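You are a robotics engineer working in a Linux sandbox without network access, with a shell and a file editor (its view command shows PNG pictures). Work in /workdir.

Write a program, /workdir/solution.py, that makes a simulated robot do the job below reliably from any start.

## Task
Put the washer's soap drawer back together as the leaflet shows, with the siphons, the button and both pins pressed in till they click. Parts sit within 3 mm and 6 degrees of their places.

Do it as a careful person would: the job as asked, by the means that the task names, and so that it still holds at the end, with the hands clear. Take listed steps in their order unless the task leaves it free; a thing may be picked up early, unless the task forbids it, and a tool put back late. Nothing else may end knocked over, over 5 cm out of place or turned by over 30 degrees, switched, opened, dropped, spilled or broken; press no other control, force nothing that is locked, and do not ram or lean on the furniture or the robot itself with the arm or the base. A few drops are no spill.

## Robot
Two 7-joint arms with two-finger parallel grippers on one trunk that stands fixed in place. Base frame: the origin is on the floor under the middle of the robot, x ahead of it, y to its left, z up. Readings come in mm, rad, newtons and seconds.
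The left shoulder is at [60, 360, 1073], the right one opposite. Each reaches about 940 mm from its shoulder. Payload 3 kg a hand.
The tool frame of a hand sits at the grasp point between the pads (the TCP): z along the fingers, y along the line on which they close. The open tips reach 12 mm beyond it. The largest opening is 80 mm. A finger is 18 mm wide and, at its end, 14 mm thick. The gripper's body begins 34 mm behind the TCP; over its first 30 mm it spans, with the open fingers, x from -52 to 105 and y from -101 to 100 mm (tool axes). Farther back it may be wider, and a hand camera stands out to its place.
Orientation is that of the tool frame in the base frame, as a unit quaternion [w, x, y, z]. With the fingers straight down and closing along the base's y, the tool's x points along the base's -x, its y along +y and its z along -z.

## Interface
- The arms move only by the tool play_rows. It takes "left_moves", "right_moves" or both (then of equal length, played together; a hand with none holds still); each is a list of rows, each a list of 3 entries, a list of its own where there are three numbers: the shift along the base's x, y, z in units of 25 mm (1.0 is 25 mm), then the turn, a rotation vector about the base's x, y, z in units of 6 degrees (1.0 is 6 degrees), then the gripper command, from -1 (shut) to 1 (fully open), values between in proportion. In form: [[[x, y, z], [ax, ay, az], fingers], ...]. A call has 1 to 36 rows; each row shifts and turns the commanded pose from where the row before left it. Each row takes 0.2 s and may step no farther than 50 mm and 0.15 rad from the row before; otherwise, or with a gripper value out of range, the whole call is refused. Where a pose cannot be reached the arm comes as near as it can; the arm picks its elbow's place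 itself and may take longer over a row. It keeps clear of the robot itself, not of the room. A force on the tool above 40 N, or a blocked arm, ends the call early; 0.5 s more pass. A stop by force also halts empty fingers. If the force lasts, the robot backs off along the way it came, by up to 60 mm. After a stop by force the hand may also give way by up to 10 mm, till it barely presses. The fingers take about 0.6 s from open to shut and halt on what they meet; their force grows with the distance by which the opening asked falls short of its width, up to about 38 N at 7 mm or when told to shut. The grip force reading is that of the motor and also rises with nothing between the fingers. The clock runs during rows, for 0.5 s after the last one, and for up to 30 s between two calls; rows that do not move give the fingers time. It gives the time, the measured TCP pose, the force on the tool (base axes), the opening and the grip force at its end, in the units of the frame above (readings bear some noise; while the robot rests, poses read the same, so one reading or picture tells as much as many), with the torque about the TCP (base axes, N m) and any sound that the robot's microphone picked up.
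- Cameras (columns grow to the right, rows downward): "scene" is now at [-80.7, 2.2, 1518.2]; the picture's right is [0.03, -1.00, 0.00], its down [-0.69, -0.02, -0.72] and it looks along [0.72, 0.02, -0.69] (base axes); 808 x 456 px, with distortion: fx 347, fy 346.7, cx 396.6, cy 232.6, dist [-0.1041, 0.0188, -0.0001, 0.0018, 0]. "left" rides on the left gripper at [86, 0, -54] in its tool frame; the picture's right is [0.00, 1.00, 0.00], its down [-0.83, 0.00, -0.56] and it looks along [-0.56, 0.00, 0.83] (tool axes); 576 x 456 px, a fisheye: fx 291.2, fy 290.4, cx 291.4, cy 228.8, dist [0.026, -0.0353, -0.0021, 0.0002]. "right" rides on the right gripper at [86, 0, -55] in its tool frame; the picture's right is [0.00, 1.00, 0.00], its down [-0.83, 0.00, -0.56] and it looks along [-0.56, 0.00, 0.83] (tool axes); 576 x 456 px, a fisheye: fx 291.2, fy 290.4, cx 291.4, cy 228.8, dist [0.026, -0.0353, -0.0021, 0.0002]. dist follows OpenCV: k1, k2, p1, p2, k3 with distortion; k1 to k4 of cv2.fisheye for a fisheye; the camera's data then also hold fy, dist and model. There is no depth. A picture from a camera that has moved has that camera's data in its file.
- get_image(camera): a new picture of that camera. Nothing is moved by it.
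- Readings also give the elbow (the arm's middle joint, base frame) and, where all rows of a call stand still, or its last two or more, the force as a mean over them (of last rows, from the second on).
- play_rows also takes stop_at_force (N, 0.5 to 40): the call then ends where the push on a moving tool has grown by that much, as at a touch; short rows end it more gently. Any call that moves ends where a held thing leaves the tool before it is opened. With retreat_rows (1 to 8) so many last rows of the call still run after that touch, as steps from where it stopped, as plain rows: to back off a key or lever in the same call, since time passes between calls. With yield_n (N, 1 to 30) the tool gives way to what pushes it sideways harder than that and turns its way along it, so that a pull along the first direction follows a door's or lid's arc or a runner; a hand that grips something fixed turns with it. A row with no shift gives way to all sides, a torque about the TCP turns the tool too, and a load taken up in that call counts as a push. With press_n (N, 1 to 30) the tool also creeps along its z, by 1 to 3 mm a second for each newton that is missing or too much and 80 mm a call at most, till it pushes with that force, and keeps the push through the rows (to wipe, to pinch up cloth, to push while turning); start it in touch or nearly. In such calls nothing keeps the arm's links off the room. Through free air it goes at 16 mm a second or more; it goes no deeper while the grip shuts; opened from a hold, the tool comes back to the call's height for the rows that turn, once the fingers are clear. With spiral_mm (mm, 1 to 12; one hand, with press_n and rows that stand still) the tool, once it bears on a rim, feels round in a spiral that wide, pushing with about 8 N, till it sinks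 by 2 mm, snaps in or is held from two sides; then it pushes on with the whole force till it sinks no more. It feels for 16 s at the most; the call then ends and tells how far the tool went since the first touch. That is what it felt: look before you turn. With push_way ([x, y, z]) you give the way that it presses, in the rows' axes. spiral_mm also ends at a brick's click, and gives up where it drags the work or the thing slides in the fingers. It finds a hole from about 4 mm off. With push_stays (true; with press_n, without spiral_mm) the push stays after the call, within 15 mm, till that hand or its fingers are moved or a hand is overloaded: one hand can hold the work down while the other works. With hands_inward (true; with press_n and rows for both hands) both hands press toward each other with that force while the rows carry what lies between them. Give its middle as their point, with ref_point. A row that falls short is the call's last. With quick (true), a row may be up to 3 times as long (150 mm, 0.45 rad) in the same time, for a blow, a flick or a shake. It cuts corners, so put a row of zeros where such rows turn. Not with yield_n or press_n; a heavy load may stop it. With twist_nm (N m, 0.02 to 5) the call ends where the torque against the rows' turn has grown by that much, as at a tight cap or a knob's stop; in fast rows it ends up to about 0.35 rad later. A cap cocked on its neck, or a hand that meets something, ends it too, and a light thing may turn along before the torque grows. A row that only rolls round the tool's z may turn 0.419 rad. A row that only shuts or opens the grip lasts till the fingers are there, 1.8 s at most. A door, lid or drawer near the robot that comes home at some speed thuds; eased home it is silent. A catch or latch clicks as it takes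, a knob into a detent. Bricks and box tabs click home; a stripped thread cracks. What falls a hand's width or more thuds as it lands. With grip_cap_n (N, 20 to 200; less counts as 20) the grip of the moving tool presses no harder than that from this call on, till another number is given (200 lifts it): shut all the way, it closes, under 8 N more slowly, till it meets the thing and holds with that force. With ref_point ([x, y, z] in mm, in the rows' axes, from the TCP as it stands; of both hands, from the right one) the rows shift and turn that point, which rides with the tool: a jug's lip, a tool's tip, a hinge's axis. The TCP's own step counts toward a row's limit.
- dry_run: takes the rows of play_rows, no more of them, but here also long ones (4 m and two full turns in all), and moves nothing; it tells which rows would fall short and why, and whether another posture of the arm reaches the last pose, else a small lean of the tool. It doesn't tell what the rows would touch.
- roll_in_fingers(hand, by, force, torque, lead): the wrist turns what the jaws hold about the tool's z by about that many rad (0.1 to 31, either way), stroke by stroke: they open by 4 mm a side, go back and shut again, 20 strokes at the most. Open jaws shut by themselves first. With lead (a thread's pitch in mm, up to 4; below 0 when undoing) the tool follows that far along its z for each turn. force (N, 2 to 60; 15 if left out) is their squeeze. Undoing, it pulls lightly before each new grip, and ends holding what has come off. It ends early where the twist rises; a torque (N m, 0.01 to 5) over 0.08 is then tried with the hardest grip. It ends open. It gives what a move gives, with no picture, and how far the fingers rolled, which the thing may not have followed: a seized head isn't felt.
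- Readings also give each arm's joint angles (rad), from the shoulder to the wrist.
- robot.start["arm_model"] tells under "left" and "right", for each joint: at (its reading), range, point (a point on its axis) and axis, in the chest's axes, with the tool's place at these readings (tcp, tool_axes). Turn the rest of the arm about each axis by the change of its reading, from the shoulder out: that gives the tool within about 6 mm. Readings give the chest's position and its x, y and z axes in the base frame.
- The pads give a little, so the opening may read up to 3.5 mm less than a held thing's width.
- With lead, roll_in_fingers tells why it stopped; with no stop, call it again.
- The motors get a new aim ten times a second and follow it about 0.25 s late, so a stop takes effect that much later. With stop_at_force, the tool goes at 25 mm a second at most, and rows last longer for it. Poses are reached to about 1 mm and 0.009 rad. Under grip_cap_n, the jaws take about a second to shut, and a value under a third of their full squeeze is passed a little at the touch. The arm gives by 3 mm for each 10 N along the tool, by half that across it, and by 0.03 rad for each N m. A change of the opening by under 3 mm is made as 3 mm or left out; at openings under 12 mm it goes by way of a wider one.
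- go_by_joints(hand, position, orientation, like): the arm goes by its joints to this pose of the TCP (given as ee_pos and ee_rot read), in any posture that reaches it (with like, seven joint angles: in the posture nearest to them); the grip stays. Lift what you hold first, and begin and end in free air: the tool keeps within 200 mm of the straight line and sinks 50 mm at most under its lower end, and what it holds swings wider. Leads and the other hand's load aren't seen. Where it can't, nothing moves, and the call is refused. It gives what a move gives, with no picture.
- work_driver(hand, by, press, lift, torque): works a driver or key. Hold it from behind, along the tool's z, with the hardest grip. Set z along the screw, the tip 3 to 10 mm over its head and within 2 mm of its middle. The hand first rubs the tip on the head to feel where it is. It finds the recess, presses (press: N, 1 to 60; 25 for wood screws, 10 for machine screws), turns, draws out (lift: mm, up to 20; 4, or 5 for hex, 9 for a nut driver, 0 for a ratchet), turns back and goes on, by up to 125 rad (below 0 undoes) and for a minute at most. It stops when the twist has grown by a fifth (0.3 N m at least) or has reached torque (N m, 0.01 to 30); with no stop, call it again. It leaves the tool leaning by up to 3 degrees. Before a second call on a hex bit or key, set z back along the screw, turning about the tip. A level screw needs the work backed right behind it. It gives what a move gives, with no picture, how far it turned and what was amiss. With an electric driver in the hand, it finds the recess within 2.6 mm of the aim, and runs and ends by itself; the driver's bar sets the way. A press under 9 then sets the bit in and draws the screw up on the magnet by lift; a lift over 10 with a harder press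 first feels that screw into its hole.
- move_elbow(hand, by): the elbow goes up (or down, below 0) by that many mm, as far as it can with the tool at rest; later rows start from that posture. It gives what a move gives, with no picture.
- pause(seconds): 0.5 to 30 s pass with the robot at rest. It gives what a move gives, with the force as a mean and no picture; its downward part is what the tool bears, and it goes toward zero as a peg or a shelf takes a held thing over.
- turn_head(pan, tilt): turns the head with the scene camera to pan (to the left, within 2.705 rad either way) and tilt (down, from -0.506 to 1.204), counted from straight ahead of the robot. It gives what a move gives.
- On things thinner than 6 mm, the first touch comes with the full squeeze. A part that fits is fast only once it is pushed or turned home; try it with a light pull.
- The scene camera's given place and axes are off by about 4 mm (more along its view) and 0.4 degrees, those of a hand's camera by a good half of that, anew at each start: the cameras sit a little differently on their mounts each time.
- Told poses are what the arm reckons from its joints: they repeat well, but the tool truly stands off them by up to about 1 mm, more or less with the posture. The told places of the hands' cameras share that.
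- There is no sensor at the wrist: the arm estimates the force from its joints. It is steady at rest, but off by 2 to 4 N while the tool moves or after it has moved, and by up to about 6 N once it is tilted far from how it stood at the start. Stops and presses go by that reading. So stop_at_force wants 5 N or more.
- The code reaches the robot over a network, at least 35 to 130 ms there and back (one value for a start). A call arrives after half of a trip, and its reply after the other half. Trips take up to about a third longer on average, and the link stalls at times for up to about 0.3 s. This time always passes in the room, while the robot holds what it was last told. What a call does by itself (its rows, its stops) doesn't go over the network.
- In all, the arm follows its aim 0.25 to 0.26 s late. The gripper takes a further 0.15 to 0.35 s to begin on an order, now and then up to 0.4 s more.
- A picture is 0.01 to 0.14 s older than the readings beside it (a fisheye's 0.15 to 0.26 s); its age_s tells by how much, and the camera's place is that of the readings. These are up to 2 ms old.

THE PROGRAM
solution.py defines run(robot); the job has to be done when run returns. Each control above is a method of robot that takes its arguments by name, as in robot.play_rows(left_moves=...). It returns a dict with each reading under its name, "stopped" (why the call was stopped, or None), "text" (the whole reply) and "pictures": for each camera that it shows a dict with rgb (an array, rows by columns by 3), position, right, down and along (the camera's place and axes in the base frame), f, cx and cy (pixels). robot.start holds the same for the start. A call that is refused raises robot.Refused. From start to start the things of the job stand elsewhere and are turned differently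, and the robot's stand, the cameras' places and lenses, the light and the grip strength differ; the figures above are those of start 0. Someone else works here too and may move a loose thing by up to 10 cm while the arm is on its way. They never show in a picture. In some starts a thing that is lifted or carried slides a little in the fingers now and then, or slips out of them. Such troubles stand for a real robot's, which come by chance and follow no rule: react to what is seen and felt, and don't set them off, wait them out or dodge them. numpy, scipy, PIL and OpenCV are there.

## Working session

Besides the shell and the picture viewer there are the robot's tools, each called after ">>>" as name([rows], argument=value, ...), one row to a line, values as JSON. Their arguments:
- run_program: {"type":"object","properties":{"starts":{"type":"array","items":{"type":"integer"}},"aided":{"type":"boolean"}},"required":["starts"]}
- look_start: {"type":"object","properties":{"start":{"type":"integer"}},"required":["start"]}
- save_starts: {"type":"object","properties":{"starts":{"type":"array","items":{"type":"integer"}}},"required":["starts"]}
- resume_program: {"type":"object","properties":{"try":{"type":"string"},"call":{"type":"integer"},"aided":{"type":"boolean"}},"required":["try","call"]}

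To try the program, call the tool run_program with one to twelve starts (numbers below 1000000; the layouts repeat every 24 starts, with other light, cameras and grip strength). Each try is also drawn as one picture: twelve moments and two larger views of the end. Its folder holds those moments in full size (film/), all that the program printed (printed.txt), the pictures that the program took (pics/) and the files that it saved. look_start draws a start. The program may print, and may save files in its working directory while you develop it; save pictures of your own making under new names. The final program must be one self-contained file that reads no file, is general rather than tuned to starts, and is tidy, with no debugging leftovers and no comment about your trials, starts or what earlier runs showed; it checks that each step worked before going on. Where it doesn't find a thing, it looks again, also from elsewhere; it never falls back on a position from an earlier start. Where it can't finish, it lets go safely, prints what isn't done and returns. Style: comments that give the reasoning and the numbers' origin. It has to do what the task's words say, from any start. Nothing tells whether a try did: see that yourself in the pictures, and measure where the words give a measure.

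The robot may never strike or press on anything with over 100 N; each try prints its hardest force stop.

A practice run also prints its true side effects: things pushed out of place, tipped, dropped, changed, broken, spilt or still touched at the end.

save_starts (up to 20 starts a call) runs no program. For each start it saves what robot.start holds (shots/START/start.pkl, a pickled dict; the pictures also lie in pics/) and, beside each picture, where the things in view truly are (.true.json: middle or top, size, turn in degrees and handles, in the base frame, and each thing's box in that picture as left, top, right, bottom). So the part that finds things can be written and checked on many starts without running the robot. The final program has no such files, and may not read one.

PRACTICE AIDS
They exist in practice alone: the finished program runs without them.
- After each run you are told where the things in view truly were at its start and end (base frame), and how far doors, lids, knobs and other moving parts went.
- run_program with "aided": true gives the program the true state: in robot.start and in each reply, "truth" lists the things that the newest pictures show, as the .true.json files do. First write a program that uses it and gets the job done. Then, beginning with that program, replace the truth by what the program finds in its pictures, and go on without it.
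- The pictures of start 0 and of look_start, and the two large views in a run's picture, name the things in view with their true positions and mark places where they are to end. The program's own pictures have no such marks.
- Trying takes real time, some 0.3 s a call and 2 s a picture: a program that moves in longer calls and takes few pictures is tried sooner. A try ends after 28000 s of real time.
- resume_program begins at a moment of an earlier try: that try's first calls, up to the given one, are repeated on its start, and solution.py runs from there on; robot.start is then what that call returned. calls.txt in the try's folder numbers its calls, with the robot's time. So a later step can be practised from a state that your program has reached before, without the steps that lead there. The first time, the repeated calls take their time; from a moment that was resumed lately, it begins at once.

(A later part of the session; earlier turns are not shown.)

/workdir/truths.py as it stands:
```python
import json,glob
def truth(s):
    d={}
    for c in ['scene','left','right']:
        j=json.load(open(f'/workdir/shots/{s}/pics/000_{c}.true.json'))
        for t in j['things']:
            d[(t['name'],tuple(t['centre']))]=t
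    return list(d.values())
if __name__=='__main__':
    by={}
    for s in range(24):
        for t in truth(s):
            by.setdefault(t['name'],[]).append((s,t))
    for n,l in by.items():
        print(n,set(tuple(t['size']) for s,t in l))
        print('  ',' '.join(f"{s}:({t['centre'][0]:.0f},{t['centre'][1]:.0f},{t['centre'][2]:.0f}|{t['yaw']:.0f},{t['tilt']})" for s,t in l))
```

```bash
cd /workdir; cat src/g_job.py; cat dev.py sv.py
```

```text
# ------------------------------------------------------------------- the job

def up(T, mm):
    return shift(z=mm) @ T


def twisted(A, B):
    return np.linalg.norm(offset(inverse(A) @ B)[3:])


# What a hand holds: the part, the grip and the part's pose in the tool frame.
Load = namedtuple('Load', 'name grip pose')


class Job(Scene):
    def __init__(self, robot):
        readings = dict(robot.start)
        super().__init__([Arm(robot, readings, name) for name in ('left', 'right')])
        for arm in self.arms:
            arm.calibrate(robot.start['pictures'][arm.name])

    # -- moving through free air

    def travel(self, arm, goal, rest=1):
        """Up, across and down, as low as is safe for the hand and its load."""
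        if abs(arm.reading('joint angles')[2]) > 1.7:
            arm.move(up(arm.aim, max(0, 1000 - arm.aim[2, 3])))
            note('unwind', arm.name, np.array(arm.reading('joint angles')))
            arm.unwind()
            note('unwound', arm.name, np.array(arm.reading('joint angles')))
        terrain, start = Terrain(self.solids(), 10), arm.aim
        points = hand_skin(round(max(arm.asked, arm.reading('opening'))))
        if arm.load:
            load = arm.load
            points = np.vstack([points, apply(load.pose, skin(SHAPES[load.name].boxes))])
        for level in np.arange(min(start[2, 3], goal[2, 3]), 1100, 10):
            A, B = (up(T, max(0, level - T[2, 3])) for T in (start, goal))
            if terrain.gap(arm.way(A, B, step=15, twist=5), points).min() > 12:
                break
        reply = arm.move(A, B, goal, rest=rest, step=35)
        note('travel', arm.name, round(level), reply, apart(arm.pose, goal), twisted(arm.pose, goal), arm)
        if reply['stopped'] or apart(arm.pose, goal) > 5 or twisted(arm.pose, goal) > 3:
            raise Trouble(f'the {arm.name} hand did not get to its place ({reply["stopped"]})')
        arm.sync()

    def park(self, arm):
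        place = facing(400, 520 * arm.side, 1060, 0)
        if apart(arm.pose, place) > 10:
            self.travel(arm, place, 0)

    def take_turn(self, arm):
        self.park(self.arms[self.arms[0] is arm])

    # -- looking

    def survey(self):
        """Eight pictures from 320 mm over the bench, half of them looking back at the robot."""
        views = []
        for arm in self.arms:
            self.park(arm)
        for arm in self.arms:
            arm.asked, own = 80., []
            for x, y, way in ((590, 420, 0), (590, 130, 0), (720, 130, 180), (720, 400, 180)):
                arm.move(facing(x, y * arm.side, 1060, way, 20), rest=1)
                own.append(arm.look())
            arm.balance(own)
            views += own
            self.park(arm)
        return views

    def find_all(self):
        views = self.survey()
        for name, shape in SHAPES.items():
            score, pose = (self.search_block(views, name) if shape.kind == 'plate' else
                           search(views, shape, self.solids(), (750, 40), 640))
            note('found', name, score, pose)
            if score < (.1 if shape.kind == 'plate' else .3):
                raise Trouble(f'the {name} was not found')
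            self.put(name, pose)
        self.area = bounds(np.vstack([self.footprint(n) for n in self.at]))

    def search_block(self, views, name):
        """A plate stands in one of the block's three slots, 50 mm apart and 16 mm deep."""
        shape, found = SHAPES[name], []
        for x in (-50, 0, 50):
            T = self.at['draining block'] @ shift(x, 0, 6)
            if any(apart(T, other) < 15 and SHAPES[n].kind == 'plate' for n, other in self.at.items()):
                continue
            best = best_views(views, apply(T, shape.middle), [])
            result = fit(best, shape, T, self.solids(), (1.5, 5, .7, .3, 1, .5), T, reach=4)
            found.append((np.sqrt(result.share * max(0, contrast(best, shape, result.pose, self.solids())[0])), result.pose))
        return max(found, key=lambda f: f[0])

    def put(self, name, pose):
        """Note a thing's place, without the height error of the arm that saw it."""
        self.at[name] = SHAPES[name].grounded(pose, BENCH + 6 * (SHAPES[name].kind == 'plate'))

    def hiders(self, arm, *but):
        load = arm.load
        return self.solids(*but) + ([(SHAPES[load.name].boxes, arm.pose @ load.pose)] if load else [])

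    def locate(self, arm, view, name):
        """The thing's pose as this arm sees it from close by. Only the body is wide enough to
        show its distance; the others are taken to stand on the bench."""
        shape, T, others = SHAPES[name], self.at[name], self.hiders(arm, name)
        if shape.kind == 'plate':
            result = fit([view], shape, T, others, (3, 5, .7, .5, 1.5, 2), T, reach=5)
        else:
            result = fit([view], shape, T, others, (30, 30, 1 if name == 'body' else .1, 0, 0, 30), reach=6)
        note('locate', name, view, result, T, others)
        if result.share > .5:
            self.put(name, result.pose)
            return result.pose
        self.find_again(arm, name)
        raise Trouble(f'the {name} was not where it had been')

    def find_again(self, arm, name):
        """A thing may have been moved by 10 cm: look round its old place from higher up."""
        near, views = apply(self.at[name], SHAPES[name].middle), []
        for height in (960, 1040):
            self.travel(arm, up(arm.aim, height - arm.aim[2, 3]))
            views.append(arm.look())
        score, pose = search(views, SHAPES[name], self.hiders(arm, name, *self.seated), near, 130)
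        note('again', name, score, pose)
        if score > .3:
            self.put(name, pose)

    def check_load(self, arm, view):
        """The part's pose in the tool frame. The pads fix it along the line they close on, and
        their grooves centre what is round or thin, unless it has slid."""
        load = arm.load
        shape, T = SHAPES[load.name], arm.pose @ load.pose
        free = {'peg': (0, 0, 3, 0, 0, 0), 'cup': (.1, 0, 3, .1, .1, 5),
                'plate': (.5, 0, 3, .3, 2, .3)}.get(shape.kind, (3, .1, 3, .2, 3, .2))
        if load.grip.use != 'seat':
            free = 4, .2, 2, .5, 4, 1
        best = fit([view], shape, T, free=free, frame=arm.pose, reach=4, plain=True)
        note('load', load.name, view, best, T, arm.pose)
        if best.share < .7:
            rigid = shape.kind == 'peg' and load.grip.use == 'seat'
            slid = max((fit([view], shape, up(arm.pose @ turn(Y, pitch) @ load.pose, -sag), reach=5, frame=arm.pose,
                            free=free if rigid else np.maximum(free, (3, 0, 5, 0, 6, 0)), plain=True)
                        for sag in (-3, 3, 8) for pitch in ((0,) if rigid else (0, -9, 9))), key=lambda f: f.share)
            if slid.share > best.share + .15 and slid.count > 30:
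                best = slid
                note('load', load.name, view, best, T, arm.pose)
                arm.load = load._replace(pose=inverse(arm.pose) @ best.pose)
        return inverse(arm.pose) @ best.pose if best.share > .4 and best.count > 30 else load.pose

    # -- handling

    def grasp(self, arm, name, grip):
        opening = arm.fingers(0, 5)
        note('grasp', name, opening, grip.width)
        if not max(1.5, grip.width - 4) < opening < grip.width + 2:
            arm.fingers(grip.opening, 4)
            raise Trouble(f'the fingers closed to {opening:.1f} mm on the {name}, not {grip.width:.0f}')
        arm.load = Load(name, grip, inverse(grip.pose))

    def let_go(self, arm, room=3.5):
        """Open just enough, for there is little room beside a fitted part."""
        width, arm.load = arm.load.grip.width, None
        arm.fingers(width + 2 * room, 4)

    def pick(self, arm, name, grip):
        self.take_turn(arm)
        arm.asked = 80.
        self.travel(arm, up(self.at[name] @ grip.entry, 50))
        tool = self.locate(arm, arm.look(), name) @ grip.entry
        arm.asked = grip.opening
        arm.move(up(tool, 35), step=8, rest=3)
        arm.sync()
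        if not (arm.feel(up(tool, 4), 4) and arm.feel(tool, 1.5)) and apart(arm.pose, tool) > 2.5:
            note('touch', arm.readings, arm.pose, tool)
            arm.move(up(arm.aim, 40))
            raise Trouble(f'the fingers met something on the way down to the {name}')
        self.grasp(arm, name, grip)
        del self.at[name]
        arm.move(up(arm.aim, 20), step=7)

    def carry(self, move):
        name, arm, grip, goal = move
        self.pick(arm, name, grip)
        tool = goal @ grip.pose
        self.travel(arm, up(tool, 15))
        self.check_load(arm, arm.look())
        arm.feel(up(tool, -.5))
        self.put(name, goal)
        self.let_go(arm, (grip.opening - grip.width) / 2)
        arm.move(up(arm.aim, 50), step=15, rest=1)
        self.locate(arm, arm.look(), name)

    def hand_over(self, giver, taker):
        """The hands meet at a right angle over a free part of the bench."""
        name = giver.load.name
        grip = GRIPS[name][0]
        roll = max((turn(Z, 90), turn(Z, -90)), key=lambda R: (giver.load.pose @ R @ grip.pose)[1, 0] * -giver.side)
        meeting = self.meeting(giver, taker, giver.load.pose @ roll @ grip.pose)
        self.travel(giver, meeting)
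        tool = giver.pose @ self.check_load(giver, giver.look()) @ roll @ grip.pose
        taker.asked = grip.opening
        self.travel(taker, tool @ shift(z=-50))
        if not taker.feel(tool, 4):
            raise Trouble(f'the fingers met something on the way to the {name}')
        note('meet', offset(inverse(tool) @ taker.pose))
        self.grasp(taker, name, grip)
        note('forces', np.array(giver.reading('wrist_force')), np.array(taker.reading('wrist_force')))
        self.let_go(giver, 10)
        giver.move(giver.aim @ shift(z=-60), step=20)
        self.park(giver)

    def meeting(self, giver, taker, taker_in_giver):
        terrain = Terrain(self.solids(), 15)
        places = np.array([shift(*p) for p in itertools.product(range(420, 681, 20), range(-160, 161, 20), range(820, 921, 25))])
        tools = places @ facing(0, 0, 0, -90 * giver.side, -45)
        ok = within_reach(giver.side, tools, 20) & within_reach(taker.side, tools @ taker_in_giver, 20)
        tools, places = tools[ok], places[ok]
        below = BENCH - terrain.gap(places, circle(0, 0, 0, 40, 12)) + places[:, 2, 3] - BENCH
        cost = places[:, 2, 3] + 3 * below + np.abs(places[:, 1, 3]) / 8 + 3 * np.maximum(0, self.area[0, 0] + 70 - places[:, 0, 3])
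        for tool in tools[np.argsort(cost)]:
            if terrain.gap([tool, tool @ taker_in_giver], hand_skin(30)).min() > 15:
                return tool
        raise Trouble('there is no room to pass a part from hand to hand')

    def line_up(self, arm, place, height):
        """Hover with the part this high over its place. Returns the tool's pose with the part seated."""
        for _ in range(4):
            view = arm.look()
            goal = self.locate(arm, view, 'body') @ place @ inverse(self.check_load(arm, view))
            miss = offset(inverse(arm.pose) @ up(goal, height))
            note('miss', miss)
            if np.abs(miss).max() < 2:
                break
            if not arm.feel(up(goal, height), 4, 8):
                raise Trouble(f'the {arm.load.name} met something above its place')
            arm.sync(.5)
        return goal

    def lower(self, arm, goal, entry, wiggle):
        """Feel down to the seat; True if the part got there. Through its first 5 mm it may circle
        with this radius, sinking 2 mm a turn, so that an edge caught on a rim comes free."""
        arm.feel(up(goal, entry + 6), 3, 8)
        arm.sync(.5)
        arm.feel(up(goal, entry + 3), 3, 8)
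        note('down', arm, goal)
        heights = np.arange(entry + 3, entry - 5.1, -.25 if wiggle else -1.3)
        path = [shift(*wiggle * np.array([np.cos(h * np.pi), np.sin(h * np.pi)]), h) @ goal for h in heights]
        if not arm.play(path, stop_at_force=12 if wiggle else 7)['stopped'] and arm.feel(up(goal, 4), 4, 10):
            arm.feel(up(goal, -2), 1.2, 8)
        note('down', arm, goal)
        return arm.pose[2, 3] < goal[2, 3] + min(5, entry / 2)

    def press(self, arm):
        """Push harder by about 4 N a call till the catch snaps, then ease off."""
        for _ in range(12):
            reply = arm.move(up(arm.aim, -2), step=1, rest=1)
            if 'snap' in reply['text'] or reply['stopped']:
                break
        note('pressed', np.array(arm.reading('wrist_force')))
        arm.move(up(arm.aim, arm.pose[2, 3] - arm.aim[2, 3] - 1), step=4)
        return 'snap' in reply['text']

    def seat(self, arm):
        name, grip, _ = arm.load
        seat = SEATS[name]
        choices = self.seat_choices(name, arm, grip, self.seat_terrain(name))
        if not len(choices):
            raise Trouble(f'the place of the {name} is out of reach')
        place = min(choices, key=lambda p: abs(posture(arm.side, self.at['body'] @ p @ grip.pose)[3][0] + .8))
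        low = max(seat.entry, RIM - place[2, 3]) + 10
        self.travel(arm, up(self.at['body'] @ place, max(low + 12, 82 - place[2, 3])) @ inverse(arm.load.pose))
        for wiggle in (0, 1.2, 2, 1.2):
            goal = self.line_up(arm, place, low)
            if self.lower(arm, goal, seat.entry, wiggle) and (not seat.clicks or self.press(arm)):
                break
            arm.move(up(arm.aim, goal[2, 3] + low - arm.aim[2, 3]), step=6, rest=1)
            arm.sync()
        else:
            raise Trouble(f'the {name} does not go into its place')
        self.let_go(arm)
        self.seated[name] = place
        arm.move(up(arm.aim, 50), step=15, rest=1)
        note('seated', name, arm, self)

    def step(self, name):
        """One step toward fitting the part, from whatever state the hands are in."""
        holder = next((arm for arm in self.arms if arm.load), None)
        if holder and holder.load.grip.use == 'pass':
            self.hand_over(holder, self.arms[self.arms[0] is holder])
        elif holder:
            self.seat(holder)
        elif way := self.way(name):
            self.pick(way.arm, name, way.grip)
        else:
            for move in self.freeing_moves(name):
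                self.carry(move)

    def install(self, name):
        troubles = 0
        while name not in self.seated:
            try:
                self.step(name)
            except Lost:
                raise
            except Trouble as trouble:
                note('TROUBLE', trouble)
                troubles += 1
                if troubles > 2:
                    raise
import pickle,glob,json,os,sys,time
for f in sorted(glob.glob('/workdir/src/*.py')): exec(compile(open(f).read(),f,'exec'))
np.set_printoptions(precision=2,suppress=True,linewidth=170)
def qpose(p,q):
    T=shift(*p); T[:3,:3]=Rotation.from_quat([*q[1:],q[0]]).as_matrix(); return T
class FakeRobot: pass
def arms_of(s):
    st=pickle.load(open(f'/workdir/shots/{s%24}/start.pkl','rb')); r=FakeRobot(); r.start=st; A={}
    for h in ('left','right'):
        A[h]=Arm(r,dict(st),h); A[h].share=A[h].calibrate(st['pictures'][h])
        A[h].survey=[ldview(f'/workdir/sv/{s%24}/{h}{i}.pkl',A[h]) for i in range(4)]; A[h].balance(A[h].survey)
    return A
def ldview(f,arm):
    p,r=pickle.load(open(f,'rb')); arm.readings.update(r); v=arm.view(p); v.r=r; return v
def draw(view,items,sc=3,others=(),pad=25,label='',crop=True,mount=None):
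    im=cv2.resize(np.ascontiguousarray(view.picture['rgb'][:,:,::-1]),None,fx=sc,fy=sc,interpolation=cv2.INTER_CUBIC); allp=[]
    for shape,T in items:
        pts,px,n,s=visible_edges(view,shape,T,others)
        if len(px)<1: continue
        m,c=find_edges(view,shape.colour,px,n,2.); allp.append(px)
        for u,mm,cc in zip(px,m,c):
            cv2.circle(im,tuple(np.round((u+.5)*sc-.5).astype(int)),1,(0,255,0) if cc>.2 and abs(mm)<1.2 else (0,0,255),-1)
    if allp and crop:
        a=np.vstack(allp); lo=np.maximum((a.min(0)-pad)*sc,0).astype(int); hi=((a.max(0)+pad)*sc).astype(int); im=im[lo[1]:hi[1],lo[0]:hi[0]]
    im=im[::-1,::-1].copy(); cv2.putText(im,label,(4,14),0,.5,(0,255,255),1); return im
def tile(ims,cols,out,maxw=1900):
    H=max(i.shape[0] for i in ims); W=max(i.shape[1] for i in ims)
    ims=[cv2.copyMakeBorder(i,0,H-i.shape[0],0,W-i.shape[1],0) for i in ims]
    while len(ims)%cols: ims.append(ims[0]*0)
    o=np.vstack([np.hstack(ims[i:i+cols]) for i in range(0,len(ims),cols)])
    if o.shape[1]>maxw: o=cv2.resize(o,None,fx=maxw/o.shape[1],fy=maxw/o.shape[1],interpolation=cv2.INTER_AREA)
    cv2.imwrite(out,o)
def at(x,y,yaw,z=740): return shift(x,y,z)@turn(Z,yaw)
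def pfit(views,make,p0,T,others=(),free=ON_BENCH,reach=3,frame=None):
    """fit shape parameters by coordinate search on the robust edge miss"""
    p=np.array(p0,float)
    def cost(p,T):
        sh=make(*p); c=0;n=0
        for v in views:
            pts,px,nm,s=visible_edges(v,sh,T,others)
            if len(px)<3: continue
            m,cl=find_edges(v,sh.colour,px,nm,2.5); m=m-.15
            c+=np.sum(np.where(cl>.1,np.log1p((m/.4)**2),3.)); n+=len(m)
        return c/max(n,1)
    for step in (1.,.5,.5,.25,.25,.1):
        T=fit(views,make(*p),T,others,free=free,reach=reach,frame=frame).pose; reach=1.5
        best=cost(p,T)
        for k in range(len(p)):
            for sg in (1,-1):
                while True:
                    q=p.copy(); q[k]+=sg*step; c=cost(q,T)
                    if c<best-1e-3: best,p=c,q
                    else: break
    f=fit(views,make(*p),T,others,free=free,reach=1.5,frame=frame)
    return p,f,best
def rect(view,T,ur,vr,sc=8,grid=5,gain=1,label=''):
    """ortho view of the plane z=0 of T"""
    u=np.arange(ur[0]*sc,ur[1]*sc)/sc; v=np.arange(vr[1]*sc,vr[0]*sc,-1)/sc
    P=np.zeros((len(v),len(u),3)); P[...,0]=u[None]; P[...,1]=v[:,None]
    m=view.project(apply(T,P)).astype(np.float32)
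    im=cv2.remap(view.picture['rgb'][:,:,::-1].copy(),m[...,0],m[...,1],cv2.INTER_CUBIC)
    if gain=='auto': lo,hi=np.percentile(im,[.5,99.5]); im=(im-lo)*255./(hi-lo); gain=1
    im=np.clip(im*float(gain),0,255).astype(np.uint8); ov=im.copy()
    if grid:
        for a in range(int(np.ceil(ur[0]/grid))*grid,int(ur[1]),grid):
            x=int(round((a-ur[0])*sc)); cv2.line(ov,(x,0),(x,len(v)),(0,200,255) if a%10 else (0,0,255),1)
            if a%10==0:
                for o in (im,ov): cv2.putText(o,str(a),(x+1,10),0,.4,(255,80,0),1)
        for a in range(int(np.ceil(vr[0]/grid))*grid,int(vr[1]),grid):
            y=int(round((vr[1]-a)*sc)); cv2.line(ov,(0,y),(len(u),y),(0,200,255) if a%10 else (0,0,255),1)
            if a%10==0:
                for o in (im,ov): cv2.putText(o,str(a),(1,y-1),0,.4,(255,80,0),1)
    im=cv2.addWeighted(im,.75,ov,.25,0); cv2.putText(im,label,(30,30),0,.6,(0,200,0),2)
    return im
from truths import truth as truth0
NAMES={'soap drawer body':'body','drawer front':'front','cup cover':'cover','prewash divider':'divider','gel gate':'gate','release button':'button','locking pin':'pin 1'}
def true_things(s):
    L=list(truth0(s))
    for f in sorted(glob.glob(f'/workdir/sv/{s}/*.pkl')): L+=pickle.load(open(f,'rb'))[1]['truth'] or []
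    T={}
    for t in L:
        n=NAMES.get(t['name'],t['name'])
        if n=='pin 1' and n in T and np.linalg.norm(np.subtract(T[n]['centre'],t['centre']))>3: n='pin 2'
        T.setdefault(n,t)
    return T
COL={'white':(230,230,230),'wood':(80,150,200),'yellow':(0,220,230),'pink':(200,150,250),'teal':(180,180,0),'red':(0,0,255),'black':(40,40,40),'green':(0,170,0),'blue':(255,80,0),'grey':(150,150,150)}
def plot(K,label='',sc=.5,tools=(),ghost=()):
    im=np.full((int(800*sc),int(1300*sc),3),(70,85,105),np.uint8); P=lambda p: np.round(np.c_[(650-p[:,1])*sc,(1150-p[:,0])*sc]).astype(np.int32)
    for sd in (1,-1): cv2.circle(im,tuple(int(v) for v in P(np.array([[60,360.*sd]]))[0]),int(795*sc),(110,125,145),1)
    for n,(b,T) in K.items():
        for box in b: cv2.fillConvexPoly(im,cv2.convexHull(P(apply(T,corners(box)))),COL[SHAPES[n].colour])
        if n=='body': cv2.polylines(im,[P(apply(T,window(-64,68,13,65,0)))],1,(0,0,0))
    for b,T in ghost:
        for box in b: cv2.polylines(im,[cv2.convexHull(P(apply(T,corners(box))))],1,(0,255,0))
    for T in tools:
        for box in hand_boxes(30)[6:10]: cv2.polylines(im,[cv2.convexHull(P(apply(T,corners(box))))],1,(255,255,0))
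    cv2.putText(im,label,(4,16),0,.6,(0,255,255),2); return im
from dev import *
# sv.py run scale cols n1 n2 ... : draw kept views
def kept(run,n):
    f=glob.glob(f'/workdir/runs/{run}*/v{int(n):03d}_*.pkl')[0]; p,tool,mount,op,white,items,others=pickle.load(open(f,'rb')); p['rgb']=cv2.imdecode(p['rgb'],1)
    v=View(p,tool,mount,op,white); v.label=os.path.basename(f)[:-4]; return v,items,others
if __name__=='__main__':
    ims=[]
    for n in sys.argv[4:]:
        run,n=n.split(':') if ':' in n else (sys.argv[1],n)
        v,items,others=kept(run,n.rstrip('rc')); ims.append(draw(v,[] if n[-1]=='r' else [(SHAPES[a],b) for a,b,c in items],float(sys.argv[2]),others,label=v.label,crop=n[-1]=='c'))
    tile(ims,int(sys.argv[3]),'tmp/a.png')
```

>>> run_program(starts=[8,20,3,10], aided=true)

```text
start 8: the program ran to its end; ended at 560 s after 326 calls; force stops 0; side effects: sd front on the floor; sd pin1 is still touched; picture: runs/020_start8/film.png
truly, at the start (base frame, mm): soap drawer body middle [594.0, 128.0, 772.0], turned -174.0 degrees; strainer middle [724.0, 355.0, 778.0], turned -87.0 degrees; gel gate middle [726.0, 305.0, 779.0], turned -87.0 degrees; prewash divider middle [722.0, 405.0, 778.0], turned -87.0 degrees; softener cup middle [584.0, 319.0, 762.0], turned -64.0 degrees; bleach cup middle [491.0, 420.0, 762.0], turned -94.0 degrees; cup cover middle [812.0, 78.0, 749.0], turned -110.0 degrees; drawer front middle [852.0, -335.0, 775.0], turned 169.0 degrees; softener siphon middle [522.0, -12.0, 751.0], turned -85.0 degrees; bleach siphon middle [697.0, -71.0, 751.0], turned 162.0 degrees; release button middle [498.0, -304.0, 751.0], turned -100.0 degrees; locking pin middle [639.0, -408.0, 748.0], turned -88.0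 degrees; locking pin middle [618.0, -161.0, 748.0], turned 109.0 degrees; draining block middle [724.0, 355.0, 751.0], turned -87.0 degrees; pin holder middle [680.0, -350.0, 752.0], turned -90.0 degrees
truly, at the end (base frame, mm): soap drawer body middle [567.0, 112.0, 772.0], turned 177.0 degrees; gel gate middle [597.0, 138.0, 777.0], turned 177.0 degrees; prewash divider middle [537.0, 142.0, 777.0], turned 177.0 degrees; softener cup middle [599.0, 71.0, 766.0], turned -3.0 degrees; bleach cup middle [533.0, 76.0, 766.0], turned -3.0 degrees; cup cover middle [566.0, 73.0, 804.0], turned -3.0 degrees; softener siphon middle [599.0, 71.0, 781.0], turned 174.0 degrees; bleach siphon middle [533.0, 76.0, 781.0], turned 176.0 degrees; locking pin middle [639.0, -408.0, 748.0], turned -88.0 degrees; locking pin middle [465.0, 75.0, 827.0], turned -87.0 degrees; draining block middle [724.0, 355.0, 751.0], turned -87.0 degrees
FAILED the first pin does not go into its place

start 20: the program ran to its end; ended at 625 s after 354 calls; force stops 1, the hardest at 41 N; side effects: sd pin1 is still touched; picture: runs/020_start20/film.png
truly, at the start (base frame, mm): soap drawer body middle [675.0, 107.0, 772.0], turned 81.0 degrees; strainer middle [667.0, 338.0, 778.0], turned -96.0 degrees; gel gate middle [662.0, 288.0, 779.0], turned -96.0 degrees; prewash divider middle [673.0, 387.0, 778.0], turned -96.0 degrees; softener cup middle [882.0, 318.0, 762.0], turned -54.0 degrees; bleach cup middle [629.0, 498.0, 762.0], turned 130.0 degrees; cup cover middle [491.0, 315.0, 749.0], turned 69.0 degrees; drawer front middle [592.0, -145.0, 775.0], turned -45.0 degrees; softener siphon middle [669.0, -377.0, 751.0], turned 41.0 degrees; bleach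 siphon middle [541.0, 17.0, 751.0], turned -72.0 degrees; release button middle [779.0, -119.0, 751.0], turned 72.0 degrees; locking pin middle [841.0, -338.0, 748.0], turned 3.0 degrees; locking pin middle [553.0, -326.0, 748.0], turned -179.0 degrees; draining block middle [667.0, 338.0, 751.0], turned -96.0 degrees; pin holder middle [680.0, -300.0, 752.0], turned -90.0 degrees
truly, at the end (base frame, mm): soap drawer body middle [673.0, 129.0, 772.0], turned 78.0 degrees; strainer middle [681.0, 29.0, 776.0], turned 78.0 degrees; gel gate middle [695.0, 95.0, 777.0], turned 78.0 degrees; prewash divider middle [707.0, 154.0, 777.0], turned 78.0 degrees; softener cup middle [627.0, 101.0, 766.0], turned 78.0 degrees; bleach cup middle [641.0, 168.0, 766.0], turned -102.0 degrees; cup cover middle [635.0, 136.0, 804.0], turned 78.0 degrees; drawer front middle [698.0, 243.0, 794.0], turned 78.0 degrees; softener siphon middle [627.0, 101.0, 781.0], turned -89.0 degrees; bleach siphon middle [641.0, 168.0, 781.0], turned -110.0 degrees; release button middle [614.0, 36.0, 794.0], turned 156.0 degrees; locking pin middle [841.0, -338.0, 748.0], turned 3.0 degrees; locking pin middle [654.0, 246.0, 836.0], turned 160.0 degrees; draining block middle [667.0, 338.0, 751.0], turned -96.0 degrees; leaflet middle [968.0, 20.0, 873.0], turned -93.0 degrees
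FAILED the first pin met something above its place

start 3: the program ran to its end; ended at 651 s after 371 calls; force stops 0; side effects: sd pin1 is still touched; picture: runs/020_start3/film.png
truly, at the start (base frame, mm): soap drawer body middle [660.0, 189.0, 772.0], turned 82.0 degrees; strainer middle [638.0, 425.0, 778.0], turned -91.0 degrees; gel gate middle [637.0, 375.0, 779.0], turned -91.0 degrees; prewash divider middle [639.0, 475.0, 778.0], turned -91.0 degrees; softener cup middle [547.0, 591.0, 762.0], turned 140.0 degrees; bleach cup middle [502.0, 344.0, 762.0], turned 4.0 degrees; cup cover middle [498.0, 196.0, 749.0], turned -78.0 degrees; drawer front middle [789.0, -24.0, 775.0], turned 178.0 degrees; softener siphon middle [506.0, -5.0, 751.0], turned 84.0 degrees; bleach siphon middle [621.0, 10.0, 751.0], turned -72.0 degrees; release button middle [685.0, -315.0, 751.0], turned -24.0 degrees; locking pin middle [736.0, -175.0, 748.0], turned -104.0 degrees; locking pin middle [683.0, -43.0, 748.0], turned -95.0 degrees; draining block middle [638.0, 425.0, 751.0], turned -91.0 degrees; pin holder middle [680.0, -250.0, 752.0], turned -90.0 degrees; leaflet middle [955.0, 50.0, 873.0], turned -92.0 degrees
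truly, at the end (base frame, mm): soap drawer body middle [668.0, 237.0, 772.0], turned -170.0 degrees; strainer middle [757.0, 281.0, 776.0], turned -170.0 degrees; gel gate middle [691.0, 269.0, 777.0], turned -170.0 degrees; prewash divider middle [632.0, 258.0, 777.0], turned -170.0 degrees; softener cup middle [710.0, 205.0, 766.0], turned -170.0 degrees; bleach cup middle [643.0, 192.0, 766.0], turned -170.0 degrees; cup cover middle [676.0, 199.0, 804.0], turned 10.0 degrees; drawer front middle [497.0, 204.0, 765.0], turned 9.0 degrees; softener siphon middle [710.0, 205.0, 781.0], turned -151.0 degrees; bleach siphon middle [643.0, 192.0, 781.0], turned -171.0 degrees; release button middle [776.0, 217.0, 794.0], turned 55.0 degrees; locking pin middle [736.0, -175.0, 748.0], turned -104.0 degrees; locking pin middle [607.0, 182.0, 832.0], turned 99.0 degrees; draining block middle [638.0, 425.0, 751.0], turned -91.0 degrees; leaflet middle [955.0, 50.0, 873.0], turned -92.0 degrees; pin holder middle [680.0, -250.0, 752.0], turned -90.0 degrees
FAILED the first pin does not go into its place

start 10: the program ran to its end; ended at 588 s after 329 calls; force stops 0; side effects: sd pin0 is still touched; picture: runs/020_start10/film.png
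truly, at the start (base frame, mm): soap drawer body middle [790.0, 26.0, 772.0], turned -84.0 degrees; strainer middle [819.0, 292.0, 778.0], turned -72.0 degrees; gel gate middle [835.0, 245.0, 779.0], turned -72.0 degrees; prewash divider middle [804.0, 340.0, 778.0], turned -72.0 degrees; softener cup middle [537.0, 197.0, 762.0], turned 6.0 degrees; bleach cup middle [496.0, 46.0, 762.0], turned -123.0 degrees; cup cover middle [595.0, -106.0, 749.0], turned 36.0 degrees; drawer front middle [834.0, -217.0, 775.0], turned -179.0 degrees; softener siphon middle [737.0, -319.0, 751.0], turned -175.0 degrees; bleach siphon middle [687.0, -233.0, 751.0], turned 117.0 degrees; release button middle [818.0, -354.0, 751.0], turned 171.0 degrees; locking pin middle [621.0, -254.0, 748.0], turned 169.0 degrees; locking pin middle [597.0, -341.0, 748.0], turned 78.0 degrees; draining block middle [819.0, 292.0, 751.0], turned -72.0 degrees
truly, at the end (base frame, mm): soap drawer body middle [707.0, 43.0, 772.0], turned -97.0 degrees; strainer middle [691.0, 141.0, 776.0], turned -97.0 degrees; gel gate middle [683.0, 75.0, 777.0], turned -97.0 degrees; prewash divider middle [675.0, 15.0, 777.0], turned -97.0 degrees; softener cup middle [749.0, 72.0, 766.0], turned 83.0 degrees; bleach cup middle [742.0, 5.0, 766.0], turned 83.0 degrees; cup cover middle [746.0, 39.0, 804.0], turned 82.0 degrees; drawer front middle [691.0, -73.0, 775.0], turned -98.0 degrees; softener siphon middle [749.0, 72.0, 781.0], turned -95.0 degrees; bleach siphon middle [742.0, 5.0, 781.0], turned -97.0 degrees; release button middle [759.0, 139.0, 794.0], turned 162.0 degrees; locking pin middle [731.0, 33.0, 1022.0], turned -172.0 degrees; locking pin middle [597.0, -341.0, 748.0], turned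 78.0 degrees; draining block middle [819.0, 292.0, 751.0], turned -72.0 degrees; leaflet middle [1039.0, -136.0, 873.0], turned -88.0 degrees
FAILED the place of the first pin is out of reach
```

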